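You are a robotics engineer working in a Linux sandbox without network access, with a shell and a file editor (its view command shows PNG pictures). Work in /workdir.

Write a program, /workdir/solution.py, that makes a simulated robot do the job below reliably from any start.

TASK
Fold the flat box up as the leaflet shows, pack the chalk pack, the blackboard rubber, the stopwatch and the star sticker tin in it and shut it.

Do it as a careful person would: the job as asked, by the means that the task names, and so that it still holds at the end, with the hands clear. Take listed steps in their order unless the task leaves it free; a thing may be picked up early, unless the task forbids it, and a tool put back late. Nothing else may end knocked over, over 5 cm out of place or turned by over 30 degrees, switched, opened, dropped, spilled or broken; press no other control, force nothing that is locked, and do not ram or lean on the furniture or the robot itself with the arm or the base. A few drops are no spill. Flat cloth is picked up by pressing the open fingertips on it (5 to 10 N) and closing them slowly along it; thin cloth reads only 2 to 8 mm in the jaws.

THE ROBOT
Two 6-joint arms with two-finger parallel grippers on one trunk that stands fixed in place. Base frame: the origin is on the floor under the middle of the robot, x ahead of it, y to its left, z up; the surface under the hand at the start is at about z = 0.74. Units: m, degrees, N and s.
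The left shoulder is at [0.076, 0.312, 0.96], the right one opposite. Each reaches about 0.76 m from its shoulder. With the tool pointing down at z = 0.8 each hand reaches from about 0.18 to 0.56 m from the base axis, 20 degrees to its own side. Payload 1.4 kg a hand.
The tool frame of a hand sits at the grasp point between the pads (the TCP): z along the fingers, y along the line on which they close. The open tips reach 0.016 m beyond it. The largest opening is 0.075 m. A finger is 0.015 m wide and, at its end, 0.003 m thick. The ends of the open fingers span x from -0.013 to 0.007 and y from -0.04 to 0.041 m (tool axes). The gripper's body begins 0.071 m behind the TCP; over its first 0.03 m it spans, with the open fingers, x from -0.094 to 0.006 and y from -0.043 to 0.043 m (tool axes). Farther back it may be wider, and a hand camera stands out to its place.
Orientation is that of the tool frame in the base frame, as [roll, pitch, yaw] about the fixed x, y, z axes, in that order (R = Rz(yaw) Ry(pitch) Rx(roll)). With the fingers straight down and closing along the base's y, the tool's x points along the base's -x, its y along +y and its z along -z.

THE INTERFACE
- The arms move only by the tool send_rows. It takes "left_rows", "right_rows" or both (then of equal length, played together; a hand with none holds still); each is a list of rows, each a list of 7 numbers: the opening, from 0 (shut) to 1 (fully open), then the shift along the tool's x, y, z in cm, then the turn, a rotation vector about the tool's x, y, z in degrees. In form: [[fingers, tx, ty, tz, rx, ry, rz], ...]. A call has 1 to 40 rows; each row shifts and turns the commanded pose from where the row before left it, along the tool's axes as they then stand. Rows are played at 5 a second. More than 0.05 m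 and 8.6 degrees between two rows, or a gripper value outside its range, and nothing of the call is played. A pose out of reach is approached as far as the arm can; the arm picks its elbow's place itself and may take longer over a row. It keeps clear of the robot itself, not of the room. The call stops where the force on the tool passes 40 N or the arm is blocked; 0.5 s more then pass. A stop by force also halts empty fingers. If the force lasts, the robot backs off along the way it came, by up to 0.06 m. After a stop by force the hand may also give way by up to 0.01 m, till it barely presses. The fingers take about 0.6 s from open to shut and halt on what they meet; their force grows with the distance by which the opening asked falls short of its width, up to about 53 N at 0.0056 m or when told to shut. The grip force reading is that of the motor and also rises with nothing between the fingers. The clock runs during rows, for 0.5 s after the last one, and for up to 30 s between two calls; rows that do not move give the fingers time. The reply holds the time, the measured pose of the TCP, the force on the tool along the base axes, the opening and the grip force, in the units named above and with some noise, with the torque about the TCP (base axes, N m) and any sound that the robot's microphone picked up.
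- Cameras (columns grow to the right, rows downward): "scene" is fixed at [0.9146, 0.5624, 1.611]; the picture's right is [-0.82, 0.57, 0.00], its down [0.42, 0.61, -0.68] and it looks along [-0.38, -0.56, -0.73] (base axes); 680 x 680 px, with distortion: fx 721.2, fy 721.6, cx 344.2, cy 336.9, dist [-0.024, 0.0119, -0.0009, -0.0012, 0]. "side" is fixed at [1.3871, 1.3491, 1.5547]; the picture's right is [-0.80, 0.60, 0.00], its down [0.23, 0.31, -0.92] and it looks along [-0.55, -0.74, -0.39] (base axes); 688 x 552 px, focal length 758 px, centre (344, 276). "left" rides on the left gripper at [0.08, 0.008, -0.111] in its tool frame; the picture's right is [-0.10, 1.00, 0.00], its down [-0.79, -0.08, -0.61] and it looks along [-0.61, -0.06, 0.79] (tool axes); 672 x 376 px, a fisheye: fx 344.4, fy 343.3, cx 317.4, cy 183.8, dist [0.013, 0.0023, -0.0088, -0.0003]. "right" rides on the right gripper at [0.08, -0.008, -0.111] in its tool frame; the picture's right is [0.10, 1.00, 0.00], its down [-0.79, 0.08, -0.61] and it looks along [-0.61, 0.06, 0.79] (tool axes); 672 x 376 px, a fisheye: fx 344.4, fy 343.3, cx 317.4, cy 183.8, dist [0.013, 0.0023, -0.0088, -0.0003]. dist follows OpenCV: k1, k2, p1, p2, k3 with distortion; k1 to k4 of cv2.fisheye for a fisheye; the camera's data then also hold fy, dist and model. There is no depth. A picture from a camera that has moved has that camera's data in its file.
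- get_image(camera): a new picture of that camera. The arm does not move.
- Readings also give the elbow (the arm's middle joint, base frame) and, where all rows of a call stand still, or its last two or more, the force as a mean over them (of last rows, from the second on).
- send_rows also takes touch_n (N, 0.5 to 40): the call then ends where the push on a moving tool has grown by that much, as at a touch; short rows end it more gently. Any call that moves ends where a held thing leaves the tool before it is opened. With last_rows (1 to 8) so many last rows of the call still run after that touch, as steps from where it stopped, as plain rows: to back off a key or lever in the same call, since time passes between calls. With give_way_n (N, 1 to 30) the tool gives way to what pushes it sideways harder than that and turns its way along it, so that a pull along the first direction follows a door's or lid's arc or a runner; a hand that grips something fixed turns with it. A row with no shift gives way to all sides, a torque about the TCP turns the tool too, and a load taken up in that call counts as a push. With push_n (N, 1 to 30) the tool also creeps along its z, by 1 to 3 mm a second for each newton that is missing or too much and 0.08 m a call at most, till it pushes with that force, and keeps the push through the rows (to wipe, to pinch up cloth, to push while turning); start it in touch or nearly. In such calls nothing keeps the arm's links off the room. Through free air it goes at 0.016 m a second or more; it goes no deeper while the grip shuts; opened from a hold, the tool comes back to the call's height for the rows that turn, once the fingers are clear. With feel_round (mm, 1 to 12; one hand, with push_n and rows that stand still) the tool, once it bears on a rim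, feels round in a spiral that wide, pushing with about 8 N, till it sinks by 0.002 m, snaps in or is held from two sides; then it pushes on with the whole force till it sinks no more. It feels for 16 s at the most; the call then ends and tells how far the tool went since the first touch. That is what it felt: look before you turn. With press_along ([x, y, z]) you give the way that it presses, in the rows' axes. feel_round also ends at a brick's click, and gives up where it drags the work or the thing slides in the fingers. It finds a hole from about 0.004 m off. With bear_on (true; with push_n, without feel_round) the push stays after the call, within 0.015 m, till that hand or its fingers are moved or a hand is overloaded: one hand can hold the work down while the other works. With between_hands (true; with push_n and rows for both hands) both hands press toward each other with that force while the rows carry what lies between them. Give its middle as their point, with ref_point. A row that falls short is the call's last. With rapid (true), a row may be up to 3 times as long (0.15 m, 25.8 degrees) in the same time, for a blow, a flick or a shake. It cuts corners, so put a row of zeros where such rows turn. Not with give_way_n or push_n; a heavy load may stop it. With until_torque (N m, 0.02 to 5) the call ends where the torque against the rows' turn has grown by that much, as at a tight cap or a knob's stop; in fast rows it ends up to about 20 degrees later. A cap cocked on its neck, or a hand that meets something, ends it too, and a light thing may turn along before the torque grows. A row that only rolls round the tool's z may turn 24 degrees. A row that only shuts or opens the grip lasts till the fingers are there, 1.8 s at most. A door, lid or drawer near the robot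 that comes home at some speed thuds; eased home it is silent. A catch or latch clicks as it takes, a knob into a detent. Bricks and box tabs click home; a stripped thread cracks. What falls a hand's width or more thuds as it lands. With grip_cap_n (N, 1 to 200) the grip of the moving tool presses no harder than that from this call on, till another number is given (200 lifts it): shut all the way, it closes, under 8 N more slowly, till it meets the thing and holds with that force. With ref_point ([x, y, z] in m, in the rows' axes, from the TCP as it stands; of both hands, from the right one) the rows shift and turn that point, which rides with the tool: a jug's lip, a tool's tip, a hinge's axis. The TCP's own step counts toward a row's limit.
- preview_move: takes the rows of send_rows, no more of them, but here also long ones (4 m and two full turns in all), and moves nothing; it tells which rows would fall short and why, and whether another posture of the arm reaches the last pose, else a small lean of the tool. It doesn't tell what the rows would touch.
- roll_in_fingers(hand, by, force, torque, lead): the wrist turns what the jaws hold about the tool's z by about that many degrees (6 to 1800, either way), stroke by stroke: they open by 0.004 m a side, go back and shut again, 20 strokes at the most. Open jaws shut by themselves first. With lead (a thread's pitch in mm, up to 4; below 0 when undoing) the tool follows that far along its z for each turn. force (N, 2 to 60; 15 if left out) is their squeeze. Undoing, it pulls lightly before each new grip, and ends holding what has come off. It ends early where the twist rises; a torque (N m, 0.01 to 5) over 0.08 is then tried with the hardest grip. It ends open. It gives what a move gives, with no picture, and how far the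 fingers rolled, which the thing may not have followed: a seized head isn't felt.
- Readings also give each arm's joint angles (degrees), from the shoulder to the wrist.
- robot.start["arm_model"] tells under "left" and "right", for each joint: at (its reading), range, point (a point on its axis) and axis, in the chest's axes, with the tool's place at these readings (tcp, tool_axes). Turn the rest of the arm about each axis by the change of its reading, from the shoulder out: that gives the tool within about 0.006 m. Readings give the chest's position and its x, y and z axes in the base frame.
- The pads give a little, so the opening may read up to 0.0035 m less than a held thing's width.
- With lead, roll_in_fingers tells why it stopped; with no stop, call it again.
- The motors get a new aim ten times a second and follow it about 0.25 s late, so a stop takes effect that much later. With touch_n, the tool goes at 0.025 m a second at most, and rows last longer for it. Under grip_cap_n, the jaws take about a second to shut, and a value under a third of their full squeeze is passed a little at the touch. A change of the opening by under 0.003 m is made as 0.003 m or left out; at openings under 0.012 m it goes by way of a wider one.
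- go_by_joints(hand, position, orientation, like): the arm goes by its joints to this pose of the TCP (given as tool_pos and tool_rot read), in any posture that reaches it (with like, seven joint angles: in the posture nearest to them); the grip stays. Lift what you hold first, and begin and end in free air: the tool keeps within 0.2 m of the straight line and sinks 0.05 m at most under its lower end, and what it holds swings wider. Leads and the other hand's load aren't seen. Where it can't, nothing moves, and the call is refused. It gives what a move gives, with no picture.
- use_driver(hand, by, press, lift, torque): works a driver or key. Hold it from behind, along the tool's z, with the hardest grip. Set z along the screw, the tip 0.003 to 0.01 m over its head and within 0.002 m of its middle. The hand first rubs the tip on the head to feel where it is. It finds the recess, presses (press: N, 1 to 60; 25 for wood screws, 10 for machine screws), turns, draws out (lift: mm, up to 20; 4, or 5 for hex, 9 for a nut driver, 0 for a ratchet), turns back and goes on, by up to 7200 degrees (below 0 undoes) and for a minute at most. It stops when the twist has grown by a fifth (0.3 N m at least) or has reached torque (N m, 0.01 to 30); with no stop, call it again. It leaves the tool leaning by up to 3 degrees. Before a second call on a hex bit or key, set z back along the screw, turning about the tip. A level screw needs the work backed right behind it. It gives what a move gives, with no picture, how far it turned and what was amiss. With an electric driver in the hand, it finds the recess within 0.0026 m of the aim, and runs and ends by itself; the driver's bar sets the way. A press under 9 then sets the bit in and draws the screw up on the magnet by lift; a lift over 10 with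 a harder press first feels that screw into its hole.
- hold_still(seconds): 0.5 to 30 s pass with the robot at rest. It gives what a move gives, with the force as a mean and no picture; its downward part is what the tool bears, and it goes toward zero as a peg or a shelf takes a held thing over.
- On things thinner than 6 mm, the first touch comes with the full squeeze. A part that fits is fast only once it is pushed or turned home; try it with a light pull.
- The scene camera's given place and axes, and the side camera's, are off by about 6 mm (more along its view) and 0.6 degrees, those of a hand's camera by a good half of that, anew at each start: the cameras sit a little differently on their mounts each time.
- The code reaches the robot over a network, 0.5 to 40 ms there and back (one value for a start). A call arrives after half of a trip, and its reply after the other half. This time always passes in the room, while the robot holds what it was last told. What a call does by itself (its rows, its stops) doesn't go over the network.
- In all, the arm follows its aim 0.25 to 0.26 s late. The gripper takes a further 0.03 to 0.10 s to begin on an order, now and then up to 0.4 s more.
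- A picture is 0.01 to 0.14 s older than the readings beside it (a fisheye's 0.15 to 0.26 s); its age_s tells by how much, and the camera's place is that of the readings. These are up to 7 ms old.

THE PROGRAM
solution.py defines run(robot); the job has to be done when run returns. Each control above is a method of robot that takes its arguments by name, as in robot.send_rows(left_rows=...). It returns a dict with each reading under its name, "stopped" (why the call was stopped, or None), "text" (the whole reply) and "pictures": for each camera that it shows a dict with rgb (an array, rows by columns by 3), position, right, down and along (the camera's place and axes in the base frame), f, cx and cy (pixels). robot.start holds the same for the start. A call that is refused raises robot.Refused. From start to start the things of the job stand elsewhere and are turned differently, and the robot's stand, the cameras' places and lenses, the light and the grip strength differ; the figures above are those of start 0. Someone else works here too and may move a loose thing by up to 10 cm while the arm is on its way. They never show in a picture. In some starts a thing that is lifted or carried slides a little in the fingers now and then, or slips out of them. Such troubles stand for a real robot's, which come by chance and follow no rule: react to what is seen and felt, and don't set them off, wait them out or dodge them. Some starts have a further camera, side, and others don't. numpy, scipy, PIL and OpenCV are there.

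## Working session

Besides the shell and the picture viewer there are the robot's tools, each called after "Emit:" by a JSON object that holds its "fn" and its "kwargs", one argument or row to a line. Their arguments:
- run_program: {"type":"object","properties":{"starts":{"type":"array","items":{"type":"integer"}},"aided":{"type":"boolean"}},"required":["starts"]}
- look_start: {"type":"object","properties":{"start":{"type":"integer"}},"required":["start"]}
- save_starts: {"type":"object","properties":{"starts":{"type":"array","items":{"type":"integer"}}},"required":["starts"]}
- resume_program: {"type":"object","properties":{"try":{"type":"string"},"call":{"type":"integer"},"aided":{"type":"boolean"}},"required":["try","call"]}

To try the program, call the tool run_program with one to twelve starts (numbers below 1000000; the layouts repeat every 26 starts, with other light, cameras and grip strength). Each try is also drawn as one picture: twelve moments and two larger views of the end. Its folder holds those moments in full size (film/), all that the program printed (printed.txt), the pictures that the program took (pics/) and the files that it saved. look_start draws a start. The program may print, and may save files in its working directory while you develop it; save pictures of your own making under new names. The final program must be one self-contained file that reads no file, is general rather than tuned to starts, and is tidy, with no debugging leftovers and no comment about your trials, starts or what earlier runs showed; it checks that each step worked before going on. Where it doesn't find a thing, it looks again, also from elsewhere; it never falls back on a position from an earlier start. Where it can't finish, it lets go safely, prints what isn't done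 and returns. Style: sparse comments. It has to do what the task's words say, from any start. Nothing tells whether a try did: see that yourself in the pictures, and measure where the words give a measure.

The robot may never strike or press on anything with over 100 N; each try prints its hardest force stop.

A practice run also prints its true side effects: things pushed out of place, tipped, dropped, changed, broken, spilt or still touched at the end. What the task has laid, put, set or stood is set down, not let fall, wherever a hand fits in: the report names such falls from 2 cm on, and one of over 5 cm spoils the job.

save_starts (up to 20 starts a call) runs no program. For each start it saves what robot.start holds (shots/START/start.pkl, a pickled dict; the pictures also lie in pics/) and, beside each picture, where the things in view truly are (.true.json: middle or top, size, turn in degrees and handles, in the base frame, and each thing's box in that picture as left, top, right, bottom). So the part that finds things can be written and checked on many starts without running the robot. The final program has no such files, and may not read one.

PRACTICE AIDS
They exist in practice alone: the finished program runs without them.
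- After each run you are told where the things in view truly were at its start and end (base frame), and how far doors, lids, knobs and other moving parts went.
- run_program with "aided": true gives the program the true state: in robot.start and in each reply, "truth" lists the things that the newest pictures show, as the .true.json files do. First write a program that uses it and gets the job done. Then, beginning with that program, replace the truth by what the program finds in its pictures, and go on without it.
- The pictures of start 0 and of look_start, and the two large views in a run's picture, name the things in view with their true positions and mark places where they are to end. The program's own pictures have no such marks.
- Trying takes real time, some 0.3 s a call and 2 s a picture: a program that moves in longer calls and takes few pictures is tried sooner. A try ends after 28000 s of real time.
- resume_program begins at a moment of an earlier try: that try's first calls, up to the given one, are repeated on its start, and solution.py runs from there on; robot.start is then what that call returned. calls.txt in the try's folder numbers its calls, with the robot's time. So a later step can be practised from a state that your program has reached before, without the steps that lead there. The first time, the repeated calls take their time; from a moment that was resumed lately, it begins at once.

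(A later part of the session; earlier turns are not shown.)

```bash
cd /workdir && cat plan.py job.py
```

```text
# ---------------------------------------------------------------- the box

TABLE = 0.74


def _panels():
    panels = {
        'base': (None, None, 0, (-101.5, 101.5, -86.5, 86.5)),
        'front': ('base', -Y, 86.5, (-101.5, 101.5, -135.6, -86.5)),
        'top': ('front', -Y, 135.6, (-98.5, 98.5, -142.4, -135.6)),
        'inner': ('top', -Y, 142.4, (-98.5, 98.5, -190.5, -142.4)),
        'back': ('base', Y, 86.5, (-101.5, 101.5, 86.5, 136.1)),
        'lid': ('back', Y, 136.1, (-97.5, 97.5, 136.1, 298.5)),
        'tuck': ('lid', Y, 298.5, (-92, 92, 298.5, 338.5)),
    }
    for s, side in ((-1, 'left'), (1, 'right')):
        def span(a, b):
            return tuple(sorted((s * a, s * b)))
        panels[f'{side} side'] = ('base', s * X, 101.5, span(101.5, 150.8) + (-83.2, 83.2))
        panels[f'{side} front ear'] = (f'{side} side', -Y, 83.2, span(104.5, 150) + (-142, -83.2))
        panels[f'{side} back ear'] = (f'{side} side', Y, 83.2, span(104.5, 150) + (83.2, 138))
        panels[f'{side} wing'] = ('lid', s * X, 97.5, span(97.5, 137.8) + (150, 285))
    return panels


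PANELS = _panels()  # parent, way out from the crease, the crease's distance, extent in the flat blank (mm)
MID = 1.4


class Box:
    """The blank's pose and its folds. Points are given in mm as they lie in the flat blank.

    The front wall's narrow top is taken to be folded as far as the inner wall.
    """

    def __init__(self, origin, yaw, angles=None):
        self.origin, self.yaw = np.array(origin, float), yaw
        self.angles = dict(angles or dict.fromkeys(PANELS, 0.0))
        self.R = turn(Z, yaw)
        self.frames = {'base': (self.R, self.origin)}

    def at(self, origin, yaw):
        return Box(origin, yaw, self.angles)

    def folded(self, angles):
        return Box(self.origin, self.yaw, {**self.angles, **angles})

    def resting_on(self, name):
        """The box tipped over so that this panel lies where it lay in the flat blank."""
        R, t = self.frame(name)
        box = self.folded({})
        box.frames['base'] = self.R @ R.T @ self.R, self.origin + self.R @ R.T @ (self.origin - t)
        return box

    def frame(self, name):
        if name not in self.frames:
            parent, out, distance, _ = PANELS[name]
            R, t = self.frame(parent)
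            crease = (out * distance + MID * Z) * MM
            fold = turn(np.cross(out, Z), self.angles['inner' if name == 'top' else name])
            self.frames[name] = R @ fold, t + R @ (crease - fold @ crease)
        return self.frames[name]

    def point(self, p, name='base'):
        R, t = self.frame(name)
        return t + np.asarray(p, float) @ R.T * MM

    def local(self, p, name='base'):
        R, t = self.frame(name)
        return (p - t) @ R / MM

    def aim(self, p, R, width=0, force=(0, 0, 0), name='base', at=TIP):
        axes = self.frame(name)[0]
        return Aim(self.point(p, name), axes @ R, width * MM, axes @ np.asarray(force, float), at)

    def distance(self, points, skip=()):
        nearest = np.full(points.shape[:-1], 1e3)
        for name, (_, _, _, (x0, x1, y0, y1)) in PANELS.items():
            if name not in skip and self.frame(name)[0][2, 2] < 0.99:
                p = self.local(points, name)
                nearest = np.minimum(nearest, np.linalg.norm(p - np.clip(p, [x0, y0, 0], [x1, y1, 3]), axis=-1))
        return nearest * MM


# ---------------------------------------------------------------- room to move

FINGER_BALLS = np.array([[0, 2, 9, 5], [-14, 3, -3, 5], [0, 3, -5, 6], [-27, 5, -16, 7], [-6, 6, -20, 11], [-43, 8, -30, 10],
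                         [-12, 12, -40, 14], [-38, 12, -46, 14], [-60, 11, -45, 12], [-76, 11, -58, 16],
                         [-90, 18, -59, 8], [-2, 19, -54, 9]]) * MM
HAND_BALLS = np.array([[-72, 22, -78, 25], [-72, -22, -78, 25], [-18, 22, -78, 25], [-18, -22, -78, 25], [-92, 31, -72, 10],
                       [-92, -31, -72, 10], [-44, 0, -120, 33], [88, 0, -121, 18], [40, 0, -117, 12], [-44, 0, -166, 37]]) * MM
LINK_BALLS = {3: np.array([[83, 7, 63, 44], [53, 2, 60, 45], [7, -3, 3, 57], [80, -18, 77, 25]]) * MM,
              2: np.array([[-7, -7, -5, 62], [42, -42, 42, 51], [140, -7, 22, 36], [224, 1, 11, 54]]) * MM,
              1: np.array([[83, -15, -6, 58]]) * MM}
RADII = np.concatenate([FINGER_BALLS, FINGER_BALLS, HAND_BALLS, *LINK_BALLS.values()])[:, 3]
FINGERS, BEHIND_FINGERS, HAND = slice(0, 24), slice(24, None), slice(0, 34)
ABOVE_PADS = [*range(5, 12), *range(17, 34)]


def arm_balls(side, q, width):
    p, R, joints, axes = forward(side, q)
    finger = FINGER_BALLS[:, :3] + width[..., None, None] / 2 * Y
    hand = np.concatenate([finger, finger * [1, -1, 1], HAND_BALLS[:, :3] + 0 * p[..., None, :]], -2)
    balls, across = [p[..., None, :] + hand @ np.swapaxes(R, -1, -2)], axes[..., 1, :]
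    for j, link in LINK_BALLS.items():
        along = unit(joints[..., j + 1, :] - joints[..., j, :])
        balls.append(joints[..., [j], :] + link[:, :3] @ np.stack([along, side * across, np.cross(along, across)], -2))
    return np.concatenate(balls, -2)


class Sweep:
    """An arm at many aims, as balls. The robot guards itself by the commanded pose, so that one is kept too."""

    def __init__(self, arm, aims):
        p, tcp, R, width, force = (np.array([getattr(aim, name) for aim in aims])
                                   for name in ('p', 'tcp', 'R', 'width', 'force'))
        q, margin = inverse(arm.side, tcp, R)
        commanded = arm.motor_joints(q) + push_torques(arm.side, q, p, force) / STIFFNESS
        self.balls, self.commanded = arm_balls(arm.side, q, width), arm_balls(arm.side, commanded, width)
        self.load = tcp[:, None] + arm.load @ np.swapaxes(R, 1, 2)
        x, y, z = np.moveaxis(self.commanded[:, :-3], -1, 0)
        beam = np.hypot(np.maximum(x - 0.164, 0), np.maximum(z - 0.852, 0))
        post = np.hypot(np.maximum(np.hypot(x - 0.063, np.abs(y) - 0.298) - 0.056, 0), np.maximum(z - 1.02, 0))
        body = (np.minimum(beam, post) - RADII[:-3]).min(-1) - 0.005
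        table = (self.balls[..., 2] - RADII)[:, BEHIND_FINGERS].min(-1) - TABLE
        limits = np.degrees(np.minimum(commanded - LOW, HIGH - commanded).min(-1))
        joints = np.min([margin + 8, limits, 152 - np.degrees(commanded[:, 2])], 0) * 0.002
        self.room = np.min([body, table, joints], 0)

    def gap_to(self, other):
        ours = self.commanded.astype(np.float32)
        own_squares, gap = (ours ** 2).sum(-1)[..., None], np.inf
        for theirs in other.commanded.astype(np.float32):
            squares = own_squares + (theirs ** 2).sum(-1) - 2 * ours @ theirs.T
            gap = np.minimum(gap, ((np.sqrt(np.abs(squares)) - RADII.astype(np.float32)).min(-1) - RADII).min(-1))
        return gap

    def gap_from(self, obstacle, part=HAND, **options):
        gaps = obstacle.distance(np.concatenate([self.balls[:, part], self.load], 1), **options)
        return (gaps - np.r_[RADII[part], np.zeros(self.load.shape[1])]).min(-1)


class Grown:
    def __init__(self, thing, by):
        self.thing, self.by = thing, by

    def distance(self, points):
        return self.thing.distance(points) - self.by


def joint_line(arm, start, goal):
    q0, q1 = (inverse(arm.side, aim.tcp, aim.R)[0] for aim in (start, goal))
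    n = int(np.degrees(np.abs(q1 - q0) * [1.4, 1.4, 1.4, 1, 1, 1]).max() / 7) + 1
    p, R = forward(arm.side, q0 + (q1 - q0) * np.linspace(0, 1, n + 1)[:, None])[:2]
    return [Aim(*pose, goal.width, at=np.zeros(3)) for pose in zip(p, R)]


def parking(arm):
    base = np.array([0.06, 0.3 * arm.side, 0])
    turns = -arm.side * np.array([-25, 5, 35, 60])
    return [Aim(base + reach * heading(a) + 0.93 * Z, attitude(a + 180, 20, a + 180), arm.aim.width)
            for a, reach in zip(turns, (0.31, 0.31, 0.33, 0.38))]


def shortfall(room, tight_start, tight_end):
    """How far a path comes too near to things, allowing for ends that are meant to be near them."""
    need, ramp = np.full(len(room), 0.015), 0.003 * np.arange(len(room)) - 0.004
    if tight_start:
        need = np.minimum(need, room[0] + ramp)
    if tight_end:
        need = np.minimum(need, room[-1] + ramp[::-1])
    return max(0, (need - room).max())


def air_around(sweep, obstacles, berth=0):
    return np.min([sweep.room + 0.007 - berth / 2, sweep.balls[:, FINGERS, 2].min(-1) - TABLE - 0.02]
                  + [sweep.gap_from(thing) for thing in obstacles], 0)


def detours(arm, ends, obstacles, chance):
    """Some free poses not far from the ends of a way."""
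    q = chance.choice([inverse(arm.side, aim.tcp, aim.R)[0] for aim in ends], 200) + chance.normal(0, 0.25, (200, 6))
    aims = [Aim(p, R, arm.aim.width, at=np.zeros(3)) for p, R in zip(*forward(arm.side, q)[:2])]
    return [aim for aim, room in zip(aims, air_around(Sweep(arm, aims), obstacles)) if room > 0.025][:8]


def travel(bot, goals, obstacles, berth, chance=None):
    """Take one or both hands to their goals through free air; the other one steps aside if it has to."""
    arms = bot.left, bot.right
    stops = [[arm.aim, goals.get(arm, arm.aim)] + parking(arm) for arm in arms]
    for arm, own in zip(arms, stops):
        own += [aim.but(Z * (0.93 - aim.p[2])) for aim in own[:2] if aim.p[2] < 0.9]
        if chance:
            own += detours(arm, own[:2], obstacles, chance)
        if arm.busy:
            del own[1:]
    still = [[Sweep(arm, [aim]) for aim in own] for arm, own in zip(arms, stops)]
    lines = {}

    def cost(k, a, b, other):
        if (k, a, b) not in lines:
            line = joint_line(arms[k], stops[k][a], stops[k][b])
            sweep = Sweep(arms[k], line)
            lines[k, a, b] = line, sweep, air_around(sweep, obstacles, berth)
        line, sweep, room = lines[k, a, b]
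        gap = sweep.gap_to(still[1 - k][other]) - berth
        begins = a == 0 and (other == 0 or other == 1 and arms[1 - k] not in goals)
        ends = b == 1 and (arms[1 - k].busy or other == 1 and arms[1 - k] in goals)
        return 4 + len(line) + 1e4 * max(shortfall(room, a < 2, b < 2), shortfall(gap, begins, ends))

    queue, seen = [(0, (0, 0), [])], set()
    while queue:
        total, state, legs = heapq.heappop(queue)
        if total > 220:
            return False
        if all(at == 1 or arm not in goals for arm, at in zip(arms, state)):
            break
        if state not in seen:
            seen.add(state)
            for k in (0, 1):
                for b in range(1, len(stops[k])):
                    after = (b, state[1]) if k == 0 else (state[0], b)
                    if after not in seen:
                        heapq.heappush(queue, (total + cost(k, state[k], b, state[1 - k]), after, legs + [(k, state[k], b)]))
    for k, a, b in legs:
        line = lines[k, a, b][0]
        try:
            arms[k].move(*line[1:], step=0.045, degrees=8)
        except Short:
            reached = np.argmin([np.linalg.norm(aim.p - arms[k].aim.tcp) for aim in line])
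            arms[k].move(*line[reached::-1][1:] or line[:1], step=0.045, degrees=8)
            raise
        arms[k].aim = stops[k][b].but(force=np.zeros(3))
    return True


# ---------------------------------------------------------------- choosing moves

HOVER = 0.06 * Z


def natural(arm, p, lean=0, twist=0):
    """The camera and the lean toward the arm's own base."""
    inward = np.degrees(np.arctan2(0.3 * arm.side - p[1], 0.06 - p[0]))
    return attitude(inward + twist, lean, inward)


def lean_of(aim):
    return np.degrees(np.arccos(np.clip(-aim.R[2, 2], -1, 1)))


def margins(arm, paths, obstacles=(), other=None):
    """The least room along each of some equally long paths."""
    sweep = Sweep(arm, [aim for path in paths for aim in path])
    room = np.min([sweep.room] + [sweep.gap_from(thing) for thing in obstacles], 0)
    if other:
        room = np.minimum(room, sweep.gap_to(other))
    return room.reshape(len(paths), -1).min(1)


def about(aim, p, axis, degrees):
    Q = turn(axis, degrees)
    return aim.but(p=p + Q @ (aim.p - p), R=Q @ aim.R)


def carried(aim, old, new):
    Q = turn(Z, new.yaw - old.yaw)
    return aim.but(p=new.origin + Q @ (aim.p - old.origin), R=Q @ aim.R)


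def between(old, new, share):
    return old.at(old.origin + (new.origin - old.origin) * share, old.yaw + wrap(new.yaw - old.yaw) * share)


def slack(aim):
    return aim.but(force=np.zeros(3))


def backed(aim, distance, **changes):
    return slack(aim).but(-distance * aim.R[:, 2], **changes)


def widths(aim, *mm):
    return [aim.but(width=w * MM) for w in mm]


# ---------------------------------------------------------------- looking


class Station:
    """The robot with what it knows of the box, the table and the tray."""

    def __init__(self, robot):
        self.bot = Bot(robot)
        self.arms = self.left, self.right = self.bot.left, self.bot.right
        self.box = Box([0.4, -0.1, TABLE], -120)
        self.scene = View(robot.start['pictures']['scene'])
        self.lenses = {arm: View(robot.start['pictures'][arm.name]) for arm in self.arms}
        self.table = self.tray = None
        self.outcomes, self.goes = [{}], Counter()
        self.chance = np.random.default_rng(0)

    def other(self, arm):
        return self.right if arm is self.left else self.left

    @property
    def around(self):
        return [thing for thing in (self.table, self.tray and Grown(self.tray, 0.012)) if thing]

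    def go(self, goals, *more):
        berth = 0
        for chance in (None, self.chance, self.chance, self.chance):
            try:
                if travel(self.bot, goals, [self.box, *self.around, *more], berth, chance):
                    return
            except Short as reason:
                self.note(reason)
                berth = 0.03
        raise Again('no free way for the arms')

    def note(self, *what):
        pass

    def scene_view(self):
        view = View(self.bot.call('get_image', camera='scene')['pictures']['scene'])
        view.pose = self.scene.pose
        return view

    def hand_view(self, arm):
        self.bot.wait(0.5)
        view = View(self.bot.call('get_image', camera=arm.name)['pictures'][arm.name])
        view.joints = arm.joints_of(view.pose)
        view.pose = arm.camera(view.joints, arm.errors)
        return view

    def in_sight(self, arm, aims, points):
        """How many of the points the hand's camera has in its picture, clear of the fingers, at each aim."""
        lens, counts = self.lenses[arm], []
        for aim in aims:
            pose = aim.tcp + aim.R @ arm.mount[0], aim.R @ arm.mount[1]
            u, v = (lens.project(points, pose) / lens.rgb.shape[1::-1]).T
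            near = np.linalg.norm(points - pose[0], axis=1) < 0.45
            counts.append((near & (np.abs(u - 0.5) < 0.47) & (v > 0.03) & (v < 0.7)).sum())
        return np.array(counts)

    def viewpoints(self, arm, points):
        """Poses from which the hand's camera shows a good part of the points, the best first."""
        aims = []
        for _ in range(700):
            p = np.r_[points.mean(0)[:2] + self.chance.uniform(-0.22, 0.22, 2), TABLE + self.chance.uniform(0.08, 0.19)]
            aims.append(Aim(p, attitude(*self.chance.uniform(0, [360, 35, 360])), arm.aim.width))
        free = margins(arm, [[aim] for aim in aims], [Grown(thing, 0.015) for thing in [self.box, *self.around]]) > 0.022
        aims = [aim for aim, ok in zip(aims, free) if ok and aim.p[0] > 0.2]
        counts = self.in_sight(arm, aims, points)
        return [aims[i] for i in np.argsort(-counts) if counts[i] > 0.45 * counts.max()]

    def stand_aside(self, points, arms=None):
        """Park the arms where they hide least of the points from the scene camera."""
        eye, goals = self.scene.pose[0], {}
        for arm in arms or self.arms:
            places = parking(arm)[:3]
            balls = Sweep(arm, places).balls
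            shadows = eye + (balls - eye) * ((eye[2] - TABLE) / (eye[2] - balls[..., 2:]))
            hidden = (np.linalg.norm(shadows[:, :, None] - points, axis=-1).min(1) < 0.07).mean(1)
            there = np.array([np.linalg.norm(place.p - arm.aim.p) < 0.01 for place in places])
            goals[arm] = places[np.argmin(hidden + [0.04, 0, 0.06] - 0.07 * there)]
        self.go(goals)

    def edge_points(self, names=NAMES):
        R, t = panel_frames(self.box)
        return (np.einsum('nij,nj->ni', R[OWNER], SPOTS * MM) + t[OWNER])[belongs(names)]

    def find_blank(self):
        """Look for the flat blank with the scene camera, and with the hands' if that fails."""
        views = [self.scene]
        for attempt in range(5):
            if attempt:
                arm = self.arms[attempt % 2]
                self.go({arm: parking(arm)[1 + attempt // 2].but(R=natural(arm, parking(arm)[1 + attempt // 2].p))})
                views.append(self.hand_view(arm))
            else:
                self.stand_aside(self.edge_points())
                views.append(self.scene_view())
            box = search(views[-1], Box([0.4, 0, TABLE], 0), 0.36, range(0, 360, 2))[1]
            pose = views[-1].pose
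            good, views[-1].pose = Fix(views[-1], box).good, pose
            if good:
                self.box, self.tray = box, TRAY.at((0.5, 0.1, TABLE), 0).found(views, 0.55)[0]
                self.table = Table(views, box, self.tray)
                return views
        raise GiveUp('the flat box is nowhere to be seen')

    def tour(self, arm, count=9):
        """Picture the flat blank from postures that differ as much as they can."""
        aims = self.viewpoints(arm, self.edge_points())
        joints = np.array([inverse(arm.side, aim.tcp, aim.R)[0] for aim in aims]) * [2, 1.5, 1.5, 1, 1.3, 0.6]
        chosen = [0] if aims else []
        while len(chosen) < min(count, len(aims)):
            chosen.append(np.linalg.norm(joints[:, None] - joints[chosen], axis=-1).min(1).argmax())
        fixes = []
        while chosen:
            nearest = min(chosen, key=lambda i: np.abs(inverse(arm.side, aims[i].tcp, aims[i].R)[0] - arm.q).max())
            chosen.remove(nearest)
            with suppress(Again):
                self.go({arm: aims[nearest].but(width=SPAN)})
                view = self.hand_view(arm)
                fixes.append((view.joints, Fix(view, self.box)))
        self.stand_aside(self.edge_points(), [arm])
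        return fixes

    def survey(self):
        """Find the blank, and use it to learn where the hands and the cameras really are."""
        given = self.scene.pose
        for _ in range(3):
            self.scene.pose = given
            views = self.find_blank()
            fixes = {arm: self.tour(arm) for arm in self.arms}
            scene = self.scene_view()
            now = search(scene, self.box, 0.12, range(-20, 21, 2))[1]
            before = search(views[1], self.box, 0.04, range(-4, 5, 2))[1]
            if np.linalg.norm(now.origin - before.origin) > 0.007 or min(sum(f.good for _, f in own) for own in fixes.values()) < 5:
                continue
            self.box = calibrate(self.box, Fix(scene, now), fixes)
            for arm, own in fixes.items():
                arm.aim = Aim(arm.tip(), arm.pose()[1], SPAN)
                for q, fix in own:
                    fix.view.pose = arm.camera(q, arm.errors)
                    views.append(fix.view)
            Q = turn(Z, self.box.yaw - now.yaw)
            scene.pose = self.box.origin + Q @ (given[0] - now.origin), Q @ given[1]
            resect(scene, self.box, SCENE_DOUBT, (8, 5, 3, 3))
            views[0].pose = views[1].pose = scene.pose
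            self.scene, self.tray = scene, self.tray.found(views + [scene], 0.15)[0]
            self.table = Table(views + [scene], self.box, self.tray)
            return
        raise GiveUp('the cameras could not be squared with the flat box')

    def box_view(self, arm=None):
        view = self.hand_view(arm) if arm else self.scene_view()
        balls = np.concatenate([arm_balls(own.side, own.joints(), np.array(own.width)) for own in self.arms])
        return view.hidden_by(balls, np.tile(RADII, 2) + 0.025)

    def glance(self):
        return [self.box_view()] + [self.box_view(arm) for arm in self.arms
                                    if self.in_sight(arm, [arm.aim], self.edge_points())[0] > 20]

    def expect(self, *outcomes):
        """In each outcome, the likeliest first, folds come to some angle give or take some degrees; its first fold matters most."""
        self.outcomes = outcomes
        self.box = self.box.folded({name: angle for name, (angle, _) in outcomes[0].items()})

    def fit(self, views, place):
        """The outcome that fits best: the share of its edges that were found, the box, and what is still vague."""
        fits = []
        for rank, folds in enumerate(self.outcomes):
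            doubts = {name: doubt for name, (_, doubt) in folds.items() if doubt}
            box, score, share, spread = track(views, place.folded({name: angle for name, (angle, _) in folds.items()}), doubts)
            vague = [name for name in list(doubts)[:1] if spread[name] > max(3, doubts[name] / 8)]
            fits.append((score - 2 * rank, share * (spread['place'] < 2), box, vague))
        best, share, box, vague = max(fits, key=lambda fit: fit[0])
        rivals = [rival for score, _, rival, _ in fits if score > best - 6]
        return share, box, vague + [name for name in NAMES if any(abs(rival.angles[name] - box.angles[name]) > 20 for rival in rivals)]

    def look(self):
        """Find the box and its doubtful folds anew, from elsewhere if need be."""
        views = self.glance()
        for attempt in range(6):
            share, box, vague = fit = self.fit(views, self.box)
            if share < 0.6 and attempt:
                moved = search(views[0], self.box, 0.14 * attempt, range(-30 * attempt, 30 * attempt + 1, 2))[1]
                share, box, vague = max(fit, self.fit(views, moved), key=lambda fit: fit[0])
            if share > 0.6 and (not vague or attempt > 2):
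                self.box, self.outcomes = box, [{}]
                return
            if share > 0.6:
                self.box = self.box.at(box.origin, box.yaw)
            with suppress(Again):
                if attempt == 0:
                    self.stand_aside(self.edge_points())
                    views[0] = self.box_view()
                else:
                    arm = self.arms[attempt % 2]
                    for aim in self.viewpoints(arm, self.edge_points(vague or NAMES))[:1]:
                        self.go({arm: aim})
                        views.append(self.box_view(arm))
        raise GiveUp('the box is out of sight')

    def approach(self, goals, *more):
        """Go to where a step begins, and make sure that the box has stayed where it was."""
        self.go(goals, *more)
        self.confirm(goals, *more)

    def confirm(self, goals, *more):
        arm = max(goals, key=lambda arm: self.in_sight(arm, [arm.aim], self.edge_points())[0])
        edges = Edges(self.box_view(arm), self.box).match(4)
        if edges.found.sum() < 0.55 * edges.seen.sum() + 4:
            before = self.box
            self.look()
            if np.abs(before.local(self.box.point((0, 100, 0))) - [0, 100, 0]).max() > 3 or abs(before.yaw - self.box.yaw) > 1.5:
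                raise Again('the box has moved')
            self.go(goals, *more)
```

```bash
cd /workdir && cat lid.py main.py dev2.py x4.py x5.py
```

```text
# ---------------------------------------------------------------- back wall and lid

BACK_PLACE = (0.388, -0.12, -124)
FLAP_PLACES = {'right wing': (0.37, -0.115, -128), 'tuck': (0.365, -0.1, -154), 'left wing': (0.35, -0.1, -84)}
SHUTTING_PLACE = (0.368, -0.105, -103)
POISED, NEARLY_SHUT = 118, 157
DEPTHS = 55, 55, 55, 58
WINGS_IN = {'back': (91, 0), 'left wing': (88, 0), 'right wing': (88, 0)}
SHUT = {**WINGS_IN, 'lid': (91, 0), 'tuck': (100, 0)}
FLAP_OUT = {**WINGS_IN, 'lid': (83, 3), 'tuck': (50, 12)}
AJAR = {**WINGS_IN, 'lid': (70, 8), 'tuck': (98, 12)}
OPEN = {'back': (52, 15), 'lid': (32, 15), 'tuck': (100, 10), 'left wing': (72, 8), 'right wing': (72, 8)}


def swung(box, angle, share=0.77):
    """The box with its lid at this angle from the table; the back wall takes a share of the change till it is upright."""
    back = min(90, box.angles['back'] + (angle - swing(box)) * share)
    return box.folded({'back': back, 'lid': angle - back})


def clear(arm, paths, stages, skip=()):
    """How far each path keeps the hand, its pads apart, from the box as it stands at each of its aims."""
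    balls = Sweep(arm, [aim for path in paths for aim in path]).balls[:, ABOVE_PADS].reshape(len(paths), len(stages), -1, 3)
    return np.min([(stage.distance(balls[:, i], skip) - RADII[ABOVE_PADS]).min(1) for i, stage in enumerate(stages)], 0)


def astride(box, first_lean, last_lean):
    """The right hand astride the lid's edge: one fingertip behind the lid, the other so far out and ahead of it."""
    def at(angle, out, ahead, force=(0, 0, 0)):
        lean, width = np.interp(angle, [60, 115], [first_lean, last_lean]), np.hypot(out, ahead) * MM
        R = box.R @ turn(Y, 12) @ turn(X, lean) @ attitude(180 + np.degrees(np.arctan2(out, ahead)))
        down = -box.R @ rising(max(angle, 90 + lean), Y)[0] * np.interp(angle, [60, 100, POISED, 150], DEPTHS) * MM
        return Aim(swung(box, angle).point((68, 298.5, 0), 'lid') + down, R, width, box.R @ force, TIP + (0.007, width / 2, 0))
    return at


def on_left_wing(box, flip, out, lean):
    """The left hand's shut fingertips on the outer face of the left wing."""
    def at(angle, wing, force=0):
        z = box.R @ unit(np.r_[np.tan(np.radians([out, lean])), -1])
        x = unit(np.cross(box.R @ X, z)) * flip
        tip = swung(box, angle).folded({'left wing': wing}).point((-117, 250, -2.5), 'left wing')
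        return Aim(tip, np.column_stack([x, np.cross(z, x), z]), 0, box.R @ X * force)
    return at


class Lidder(Folder):
    def with_front_held(self, options, stages):
        return self.teamwork(options, lambda arm, worker, _: self.front_holder(arm, worker, stages))

    def raise_back(self):
        """Lift the box by its front to get a finger under a wing, and fold up the back wall with the lid."""
        box = self.box
        ups = [box.folded({'back': min(a, 90), 'lid': max(a - 90, 0)}) for a in np.linspace(min(swing(box) + 23, 50), 115, 9)]
        downs = [box.folded({'back': back, 'lid': 13}) for back in (90, 70, 50, 37)]

        def plan(y, lean, trail):
            def at(stage, force=0):
                z = box.R @ attitude(0, lean, np.interp(swing(stage), [65, 115], [0, trail]))[:, 2]
                _, along, inward = stage.frame('lid')[0].T
                across = unit(np.cross(along, z))
                tip = stage.point((138, y, 0), 'lid') + 0.04 * (z - max(z @ inward, 0) * inward)
                return Aim(tip, np.column_stack([np.cross(across, z), across, z]), SPAN, force * across, TIP - Y * SPAN / 2)

            up = [at(ups[0])] + [at(stage, 3) for stage in ups]
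            down = [at(stage, force) for stage, force in zip(downs, (1.5, 1, 0, 0))]
            return up[0].but(box.R @ X * 0.042), up, down + [backed(down[-1], 0.07)]

        options = []
        for y, lean, trail in product((210, 240), (48, 42), (0, 15, 30)):
            beside, up, down = parts = plan(y, lean, trail)
            gap = clear(self.right, [up[1:]], ups, ['right wing'])[0]
            options.append((self.right, [beside, *up[1::2], down[-1]], max(-gap, 0) + 4e-4 * (48 - lean) + 1e-4 * trail, parts))
        room, arm, (beside, up, down), grip = self.with_front_held(options, ups[-1:])
        yield room
        self.approach({self.left: backed(grip, 0.05), arm: beside.but(0.05 * Z)})
        take(self.left, grip)
        arm.move(beside)
        held = slack(self.left.aim)
        self.left.move(about(held, box.point((0, -86.5, 0)), box.R @ X, 8).but(0.03 * Z))
        arm.move(up[0])
        self.expect({'back': (40, 25), 'lid': (12, 10)})
        self.left.move(held, held.but(force=-12 * Z))
        arm.move(*up)
        self.bot.wait(8)
        arm.move(*down)
        let_go(self.left)

    def fold_flap(self, name):
        """Take a wing or the tuck flap by its faces and bend it well over, swinging the lid where that makes room."""
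        box, now, out = self.box, self.box.angles[name], PANELS[name][1]
        arm = self.left if 'left' in name else self.right
        if name == 'tuck':
            spots, along, slants, swings = [(-20, 318), (20, 318)], X, range(30, 106, 15), (-20, 0, 20)
        else:
            spots, along, slants, swings = [(117 * out[0], y) for y in (225, 250)], Y, (40, 55, 70, 90), (0, 20, 40)
        grips = []
        for spot, slant, flip in product(spots, slants, (1, -1)):
            z = -heading(slant)[:2] @ [along, out]
            grips.append(((*spot, MID), np.column_stack([np.cross(flip * Z, z), flip * Z, z])))
        options = []
        for top, change in product((136, 128, 119), swings):
            stages = [swung(box, swing(box) + change * t, 0.7).folded({name: now + (top - now) * t}) for t in np.linspace(0, 1, 6)]
            stages.append(box.folded({name: SET * top}))
            paths = [[stage.aim(*grip, name=name) for stage in stages] for grip in grips]
            for grip, path, gap in zip(grips, paths, clear(arm, paths, stages, [name])):
                cost = 5e-5 * abs(change) + 4e-4 * (136 - top) + 2 * max(-0.001 - gap, 0)
                ends = [backed(path[i], 0.035, width=0.05) for i in (0, -1)]
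                options.append((arm, path[::2] + path[5:6] + ends, cost, (grip, top, change)))
        room, _, (grip, top, change), hold = self.with_front_held(options, [swung(box, swing(box) + max(swings))])
        yield room

        def at(angle, share):
            return swung(box, swing(box) + change * share, 0.7).folded({name: angle}).aim(*grip, name=name)

        first = at(now, 0).but(width=0.05)
        self.approach({arm: backed(first, 0.035), self.other(arm): backed(hold, 0.05)})
        take(self.other(arm), hold, 6)
        self.expect({name: (now, 20), 'back': (box.angles['back'], 8), 'lid': (box.angles['lid'], 6)})
        take(arm, first)
        self.expect({name: (SET * top, 45), 'back': (box.angles['back'], 8), 'lid': (box.angles['lid'], 6)})
        arm.move(*[at(now + (top - now) * t, t) for t in np.linspace(0, 1, 16)])
        self.bot.wait(20)
        arm.move(*[at(top * (SET + (1 - SET) * t), t) for t in np.linspace(1, 0, 7)])
        let_go(arm, 40, 0.035)
        let_go(self.other(arm))

    def crease_tuck(self):
        """Push the flap down between the open fingers and pinch it flat on the lid, so that it will pass the front wall."""
        box, start, now = self.box, swing(self.box), self.box.angles['tuck']

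        def plan(camera, x, top, slant):
            R = box.R @ turn(X, top - 90) @ attitude(camera, slant, 180)

            def at(angle, tuck, radius, behind=25):
                stage = swung(box, angle)
                _, along, inward = stage.frame('lid')[0].T
                c, s = heading(tuck)[:2] * radius * MM
                width = s + behind * MM
                tip = stage.point((x, 300, MID), 'lid') + c * along + s * inward
                return Aim(tip, R, width, at=TIP + np.sign(inward @ R[:, 1]) * Y * width / 2)

            down = [backed(at(start, now, 25), 0.03), at(start, now, 25), at(start + 1, now + 14, 25),
                    at(top, max(now + 20, 108), 27), at(top, 128, 34, 12), at(top, 142, 41, 5), at(top, 158, 48, 4)]
            pinch = at(top, 180, 48, 0)
            away = [at(angle, 180, depth).but(width=0.07, at=TIP - np.sign(down[0].at[1]) * Y * 0.03)
                    for angle, depth in ((top - 8, 40), (start + 4, 20), (start + 4, -20))]
            return down, pinch, away

        options = []
        for camera, x, top, slant in product((0, 180), (-40, 0, 40), (62, 70, 78), (-15, 0, 15, 30)):
            down, pinch, away = parts = plan(camera, x, top, slant)
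            options.append((self.right, down[::2] + away, 5e-4 * (top - 62) + 1e-4 * abs(slant), parts))
        room, arm, (down, pinch, away), hold = self.with_front_held(options, [swung(box, 85)])
        yield room
        self.approach({arm: down[0], self.left: backed(hold, 0.05)})
        take(self.left, hold, 6)
        self.expect({'tuck': (100, 30), 'back': (41, 12), 'lid': (18, 12)})
        for aim in down[1:]:
            arm.move(aim, step=0.008)
        arm.move(*widths(pinch, 14, 7, 0, 0, 0), grip_cap_n=200)
        self.bot.wait(15)
        arm.move(*widths(pinch, 20, 40, 60), *away)
        let_go(self.left)

    def roomiest(self, arm, options, path, other=None):
        """Of (cost, way) pairs, the way whose path leaves most room, and that room."""
        room = margins(arm, [path(way) for _, way in options], self.around, other)
        best = np.argmax(np.minimum(room, 0.02) - [cost for cost, _ in options] + self.whims(len(room)))
        return options[best][1], room[best]

    def shut_lid(self):
        """Push the lid over with a fingertip while two others keep its wings in, and press it home."""
        box, left, right, start = self.box, self.left, self.right, swing(self.box)
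        angles = np.linspace(POISED, NEARLY_SHUT, 6)
        push, room = self.roomiest(
            right, [(1e-4 * (a + 2 * b), astride(box, a, b)) for a, b in product((0, 12, 24), (0, 10))],
            lambda at: [at(start - 6, 52, 30).but(0.06 * Z), at(start - 6, 52, 30), at(90, 52, 30), at(POISED, 52, 30),
                        *[at(a, 29, 34) for a in angles[::5]], at(182, 50, 0, -20 * Z)])
        pushing = Sweep(right, [push(a, 29, 34) for a in angles[::5]])
        wing, wing_room = self.roomiest(
            left, [(1e-4 * (out + lean), on_left_wing(box, flip, out, lean)) for flip, out, lean in product((1, -1), (15, 25), (0, 15, 30))],
            lambda at: [at(POISED, 74).but(-0.03 * box.R @ X), *[at(a, 92, 4) for a in angles[::5]]], pushing)
        yield min(room, wing_room)
        behind = push(start - 6, 52, 30)
        self.approach({right: behind.but(0.06 * Z), left: wing(POISED, 74).but(-0.035 * box.R @ X)})
        right.move(behind)
        self.expect(OPEN)
        for a in np.linspace(start, POISED, 6):
            right.move(push(a, 52, 30, (0, -1.0 * (a > start), 0)))
        self.bot.move({right: [push(POISED, 40, 32, (0, -1, 0))], left: [wing(POISED, 74)]})
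        for a in angles:
            ahead = np.interp(a, [POISED, NEARLY_SHUT], [32, 40])
            self.bot.move({right: [push(a, 29, ahead, np.array([-4, 0, 0]) + rising(a, Y)[1] * 1.0)], left: [wing(a, 95, 4)]})
        away = slack(left.aim)
        self.bot.move({right: [push(NEARLY_SHUT + 3, 40, 36, -2 * Z), push(NEARLY_SHUT + 5, 52, 0, -3 * Z)],
                       left: [away.but(-0.03 * box.R @ X), away.but(box.R @ [-0.06, 0, 0.02])]})
        self.expect(SHUT, FLAP_OUT, AJAR, OPEN)
        for a, weight in ((166, 5), (171, 8), (176, 12), (182, 20)):
            right.move(push(a, 52, 0, -weight * Z), step=0.004)
        self.bot.wait(15)
        right.move(*lift_off(right))

    def lid_flaps(self):
        self.achieve('folding up the back wall', self.raise_back, lambda now: now['back'] + now['lid'] > 42, BACK_PLACE)
        for name, place in FLAP_PLACES.items():
            self.achieve(f'folding in the {name}', lambda: self.fold_flap(name), lambda now: now[name] > 63, place)
            if name == 'tuck':
                self.achieve('creasing the tuck', self.crease_tuck, lambda now: now['tuck'] > 97, place)

    def close(self):
        self.achieve('shutting the lid', self.shut_lid, lambda now: now['back'] + now['lid'] > 176 and now['tuck'] > 80,
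                     SHUTTING_PLACE, 5)


# ---------------------------------------------------------------- the job


def do_job(job):
    stages = {'finding the flat box': job.survey, 'folding its walls': job.walls, 'folding its lid': job.lid_flaps,
              'packing it': job.pack, 'shutting it': job.close}
    for i, stage in enumerate(stages.values()):
        try:
            stage()
        except (GiveUp, Again, job.bot.robot.Refused) as reason:
            print(f'Stuck at: {reason}. Not done: {", ".join(list(stages)[i:])}.')
            break
    else:
        print('The box is folded, packed and shut.')
    job.withdraw()
    if job.tray_home:
        print('Not done: putting the tray back.')


def run(robot):
    do_job(Packer(robot))

import pickle,os,sys,time,traceback
SHORT={'left side':'Ls','right side':'Rs','left front ear':'LF','right front ear':'RF','left back ear':'LB','right back ear':'RB','front':'F','inner':'I','back':'B','lid':'lid','tuck':'tk','left wing':'Lw','right wing':'Rw'}
LONG={'front':'front wall','top':'wall top','inner':'inner wall','back':'back wall','tuck':'lid flap','left wing':'left lid wing','right wing':'right lid wing'}
I=lambda v:'('+','.join('%d'%round(x) for x in v)+')'
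class Proxy:
    def __init__(s,robot): s.robot,s.start,s.Refused,s.n,s.truth,s.fresh,s.t=robot,robot.start,robot.Refused,0,{},set(),0;s.take(robot.start)
    def take(s,r):
        s.t=r.get('time_s',s.t)
        if r.get('truth'): s.fresh={x['name'] for x in r['truth']};s.truth.update({x['name']:x for x in r['truth']})
    def __getattr__(s,k):
        def f(**kw):
            s.n+=1;t0=time.time();r=getattr(s.robot,k)(**kw);TIMES[k]+=time.time()-t0;s.take(r)
            for c,p in r.get('pictures',{}).items(): p['n']=s.n
            if k in('send_rows','hold_still') and JOB[0] and JOB[0].table and kw.get('seconds',9)>2: say('  .',arms=[a for a in JOB[0].arms if a.name+'_rows' in kw or a.busy],reply=r)
            return r
        return f
TIMES=Counter();T0=time.time();JOB=[None];VERBOSE=False;LOG=[];STATES={};SEEN=set()
def true_box(P):
    t=P.truth;fb=t['flat box'];yaw=fb['yaw']
    if {'flat box back wall','flat box front wall'}<=P.fresh:
        d=np.array(t['flat box back wall']['pivot'])-t['flat box front wall']['pivot'];yaw=np.degrees(np.arctan2(d[1],d[0]))-90
    a={k:t['flat box '+LONG.get(k,k)]['now'] for k in NAMES if 'flat box '+LONG.get(k,k) in t};a['inner']=a['top']=(a.get('inner',0)+a.get('top',0))/2
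    return Box([*fb['centre'][:2],.74],yaw).folded(a)
def say(tag,arms=(),reply=None,show=None):
    job=JOB[0];P=job.bot.robot;b=job.box;out=f'{tag} #{P.n} t{P.t:.0f}'
    if 'flat box' in P.truth:
        T=true_box(P);out+=f" d{I(b.local(T.origin)[:2])}{wrap(T.yaw-b.yaw):+.0f}"+(f" tilt{P.truth['flat box']['tilt']}" if P.truth['flat box']['tilt']>1 else '')
        for k in SHORT:
            fresh='flat box '+LONG.get(k,k) in P.fresh
            if reply is not None:
                if fresh and abs(T.angles[k]-b.angles[k])>3: out+=f' {SHORT[k]}={T.angles[k]:.0f}'
            elif k in(show or()) or fresh and abs(T.angles[k]-b.angles[k])>3.5: out+=f" {SHORT[k]}={b.angles[k]:.0f}/{T.angles[k]:.0f}{'' if fresh else '?'}"
    else: out+=' '+I([*b.origin[:2]*1000,b.yaw])+''.join(f' {SHORT[k]}={b.angles[k]:.0f}' for k in show or())
    if reply is not None:
        old=job.bot.reply;job.bot.reply=reply
        if ' I=' in out or ' F=' in out: out+=' T%.0f'%P.truth.get('flat box wall top',{}).get('now',-1)
        for h in arms: out+=f" |{h.name[0]} {I(b.local(h.tip(h.aim.at)))} F{I(b.R.T@h.read('ft_force'))} w{1000*h.width:.0f}"
        job.bot.reply=old
        out+=''.join(' '+l[:60] for l in reply['text'].split('\n') if 'click' in l or 'thud' in l or 'stopped' in l)
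    if reply is not None: out=re.sub(r' (LF|RF|Ls|Rs)=(8[7-9]|9[0-5])| t\d+','',out).replace('stopped in row','STOP')
    if reply is None or VERBOSE: print(out)
    else: MOVES.append(out)
MOVES=[];_print=print;QUIET=False;SUM=[]
def print(*a,**k):
    line=' '.join(map(str,a));MOVES.append(line)
    if not QUIET or re.match('Stuck|The box|Not done|real|.*Error',line,re.S): _print(line)
def snapshot(job):
    d={k:v for k,v in vars(job).items() if k not in('bot','arms','left','right','lenses','scene','table')}
    d['tray']=job.tray and(job.tray.origin,job.tray.yaw)
    return pickle.dumps(plain(dict(job=d,arms=[{k:v for k,v in vars(a).items() if k!='bot'} for a in job.arms],n=job.bot.robot.n)))
def plain(x):
    if isinstance(x,Box): return ('Box',x.origin,x.yaw,x.angles)
    if isinstance(x,Aim): return ('Aim',vars(x))
    if isinstance(x,Thing): return ('Thing',[k for k,v in THINGS().items() if v.colour is x.colour][0],x.origin,x.yaw)
    if isinstance(x,dict): return {k:plain(v) for k,v in x.items()}
    if isinstance(x,list): return [plain(v) for v in x]
    return x
THINGS=lambda:{'tray':TRAY,**globals().get('ITEMS',{})}
def rich(x):
    if isinstance(x,tuple) and x and isinstance(x[0],str):
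        return Box(*x[1:]) if x[0]=='Box' else Aim(**x[1]) if x[0]=='Aim' else THINGS()[x[1]].at(*x[2:]) if x[0]=='Thing' else x
    if isinstance(x,dict): return {k:rich(v) for k,v in x.items()}
    if isinstance(x,list): return [rich(v) for v in x]
    return x
LASTROWS=[0]
def instrument(cls):
    hb=View.hidden_by;View.hidden_by=lambda v,*b:(setattr(v,'balls',b),hb(v,*b))[1]
    rows=Bot.rows
    def rows2(s,p): LASTROWS[0]=rows(s,p);return LASTROWS[0]
    Bot.rows=rows2
    look,survey,achieve,trk=cls.look,cls.survey,cls.achieve,track
    def track2(views,box,doubts):
        r=trk(views,box,doubts);track2.last=f'v{len(views)} s{r[2]:.2f}'
        P=JOB[0].bot.robot
        LOG.append(dict(n=P.n,views=[(v.lens,v.pose) for v in views],balls=[getattr(v,'balls',None) for v in views],prior=plain(box),doubts=dict(doubts),truth='flat box' in P.truth and plain(true_box(P)),fresh=set(P.fresh)));return r
    globals()['track']=track2
    def look2(s,*a,**k):
        d=s.outcomes[0];r=look(s,*a,**k);say('  look '+track2.last+' '+I([*s.box.origin[:2]*1000,wrap(s.box.yaw)]),show=d);STATES[s.bot.robot.n]=snapshot(s);return r
    def survey2(s):
        survey(s);say('survey '+I([*s.box.origin[:2]*1000,s.box.yaw]));STATES[s.bot.robot.n]=snapshot(s)
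    def achieve2(s,what,*a,**k):
        if not a[1](s.box.angles): print(what,'at',I([*s.box.origin[:2]*1000,s.box.yaw]))
        SUM.append(' '+''.join(x[0] for x in what.split()[-3:] if x not in('the','in','up'))+':')
        try: return achieve(s,what,*a,**k)
        finally: SUM.append('!'*(s.goes['setback']-1))
    for nm in('carry','drag','slide_tray'): setattr(cls,nm,(lambda f,c:lambda s,g:(SUM.append(c),f(s,g))[1])(getattr(cls,nm),nm[0]))
    cls.look,cls.survey,cls.achieve=look2,survey2,achieve2
    def note(s,*w):
        if isinstance(w[0],Short):
            k=min(int(n) for n in re.findall(r'fall short\D*(\d+)',str(w[0])))-1;row=LASTROWS[0][min(k,len(LASTROWS[0])-1)]
            w=(re.sub(r'would fall short|the arm would|; short.*','',str(w[0])),[(I(np.degrees(v[1]['q'])),round(1000*Sweep(a,[v[1]['aim']]).room[0]),round(1000*Sweep(a,[v[1]['aim']]).gap_to(Sweep(s.other(a),[s.other(a).aim]))[0])) for a,v in row.items()],[I(np.degrees(a.q)) for a in s.arms])
        if 0: w=(re.sub(r'row \d+.*?\(|; no clear.*|; another.*','',str(w[0])),'gap',float(Sweep(s.left,[s.left.aim]).gap_to(Sweep(s.right,[s.right.aim]))[0]),'room',[round(1000*Sweep(a,[a.aim]).room[0]) for a in s.arms],[I(np.degrees(a.q)) for a in s.arms])
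        if w[0] in globals().get('ITEMS',()) and len(w)==2: return MOVES.append('    %s %.2f'%w)
        if w[0] in('left','right'): return MOVES.append('    '+' '.join(str(round(1000*x) if isinstance(x,(float,np.floating)) else x) for x in w))
        note0(s,*w)
    cls.note=note
    note0=lambda s,*w:print('   ',*[round(1000*x) if isinstance(x,(float,np.floating)) else str(x)[:200] for x in w])
def begin(robot,cls,run=None,call=None):
    instrument(cls);P=Proxy(robot)
    if run:
        import glob;d=pickle.load(open(glob.glob(f'/workdir/runs/{run}*/state.pkl')[0],'rb'));st=rich(pickle.loads(d['states'][call]));STATES.update({k:v for k,v in d['states'].items() if k<=call})
        P.n=call;first=robot.start if 'left_tool_pos' in robot.start else P.hold_still(seconds=.5)
        P.start=dict(first,pictures=d['pictures']);job=cls(P);vars(job).update(st['job']);job.outcomes=[{}];job.tray=TRAY.at(*st['job']['tray']);job.scene.pose=d['scene']
        job.table=Table.__new__(Table);vars(job.table).update(d['table'])
        for a,v in zip(job.arms,st['arms']): vars(a).update(v)
    else: job=cls(P)
    JOB[0]=job;return job
def finish(job,pics=True):
    print('real s',round(time.time()-T0),'cpu',round(time.process_time()),re.sub(r' \w+:(?= |$)','',''.join(SUM)))
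    open('moves.txt','w').write('\n'.join(MOVES))
    pickle.dump(dict(states=STATES,pictures=job.bot.robot.start['pictures'],scene=job.scene.pose,table=job.table and vars(job.table)),open('state.pkl','wb'))
    if pics:
        for e in LOG: e['views']=[({k:v for k,v in l.items() if k!='rgb'},cv2.imencode('.png',l['rgb'])[1],p) for l,p in e['views']]
        pickle.dump(LOG,open('log.pkl','wb'))
def err():
    e=sys.exc_info()[1]
    return repr(e) if isinstance(e,GiveUp) else '\n'.join(l for l in traceback.format_exc().split('\n') if '^^' not in l and '~~' not in l)[-500:]
def run(robot):
    global QUIET
    job=begin(robot,Packer);QUIET=True
    try: do_job(job)
    except Exception: print(err())
    finally: finish(job)
def run(robot):
    global VERBOSE
    job=begin(robot,Packer,'074_start14',949)
    try:
        job.achieve('creasing the flap', job.crease_tuck, lambda now: now['tuck'] > 96, FLAP_PLACES['tuck'], 2)
        job.close()
    except Exception: print(err())
    finally: finish(job)
```

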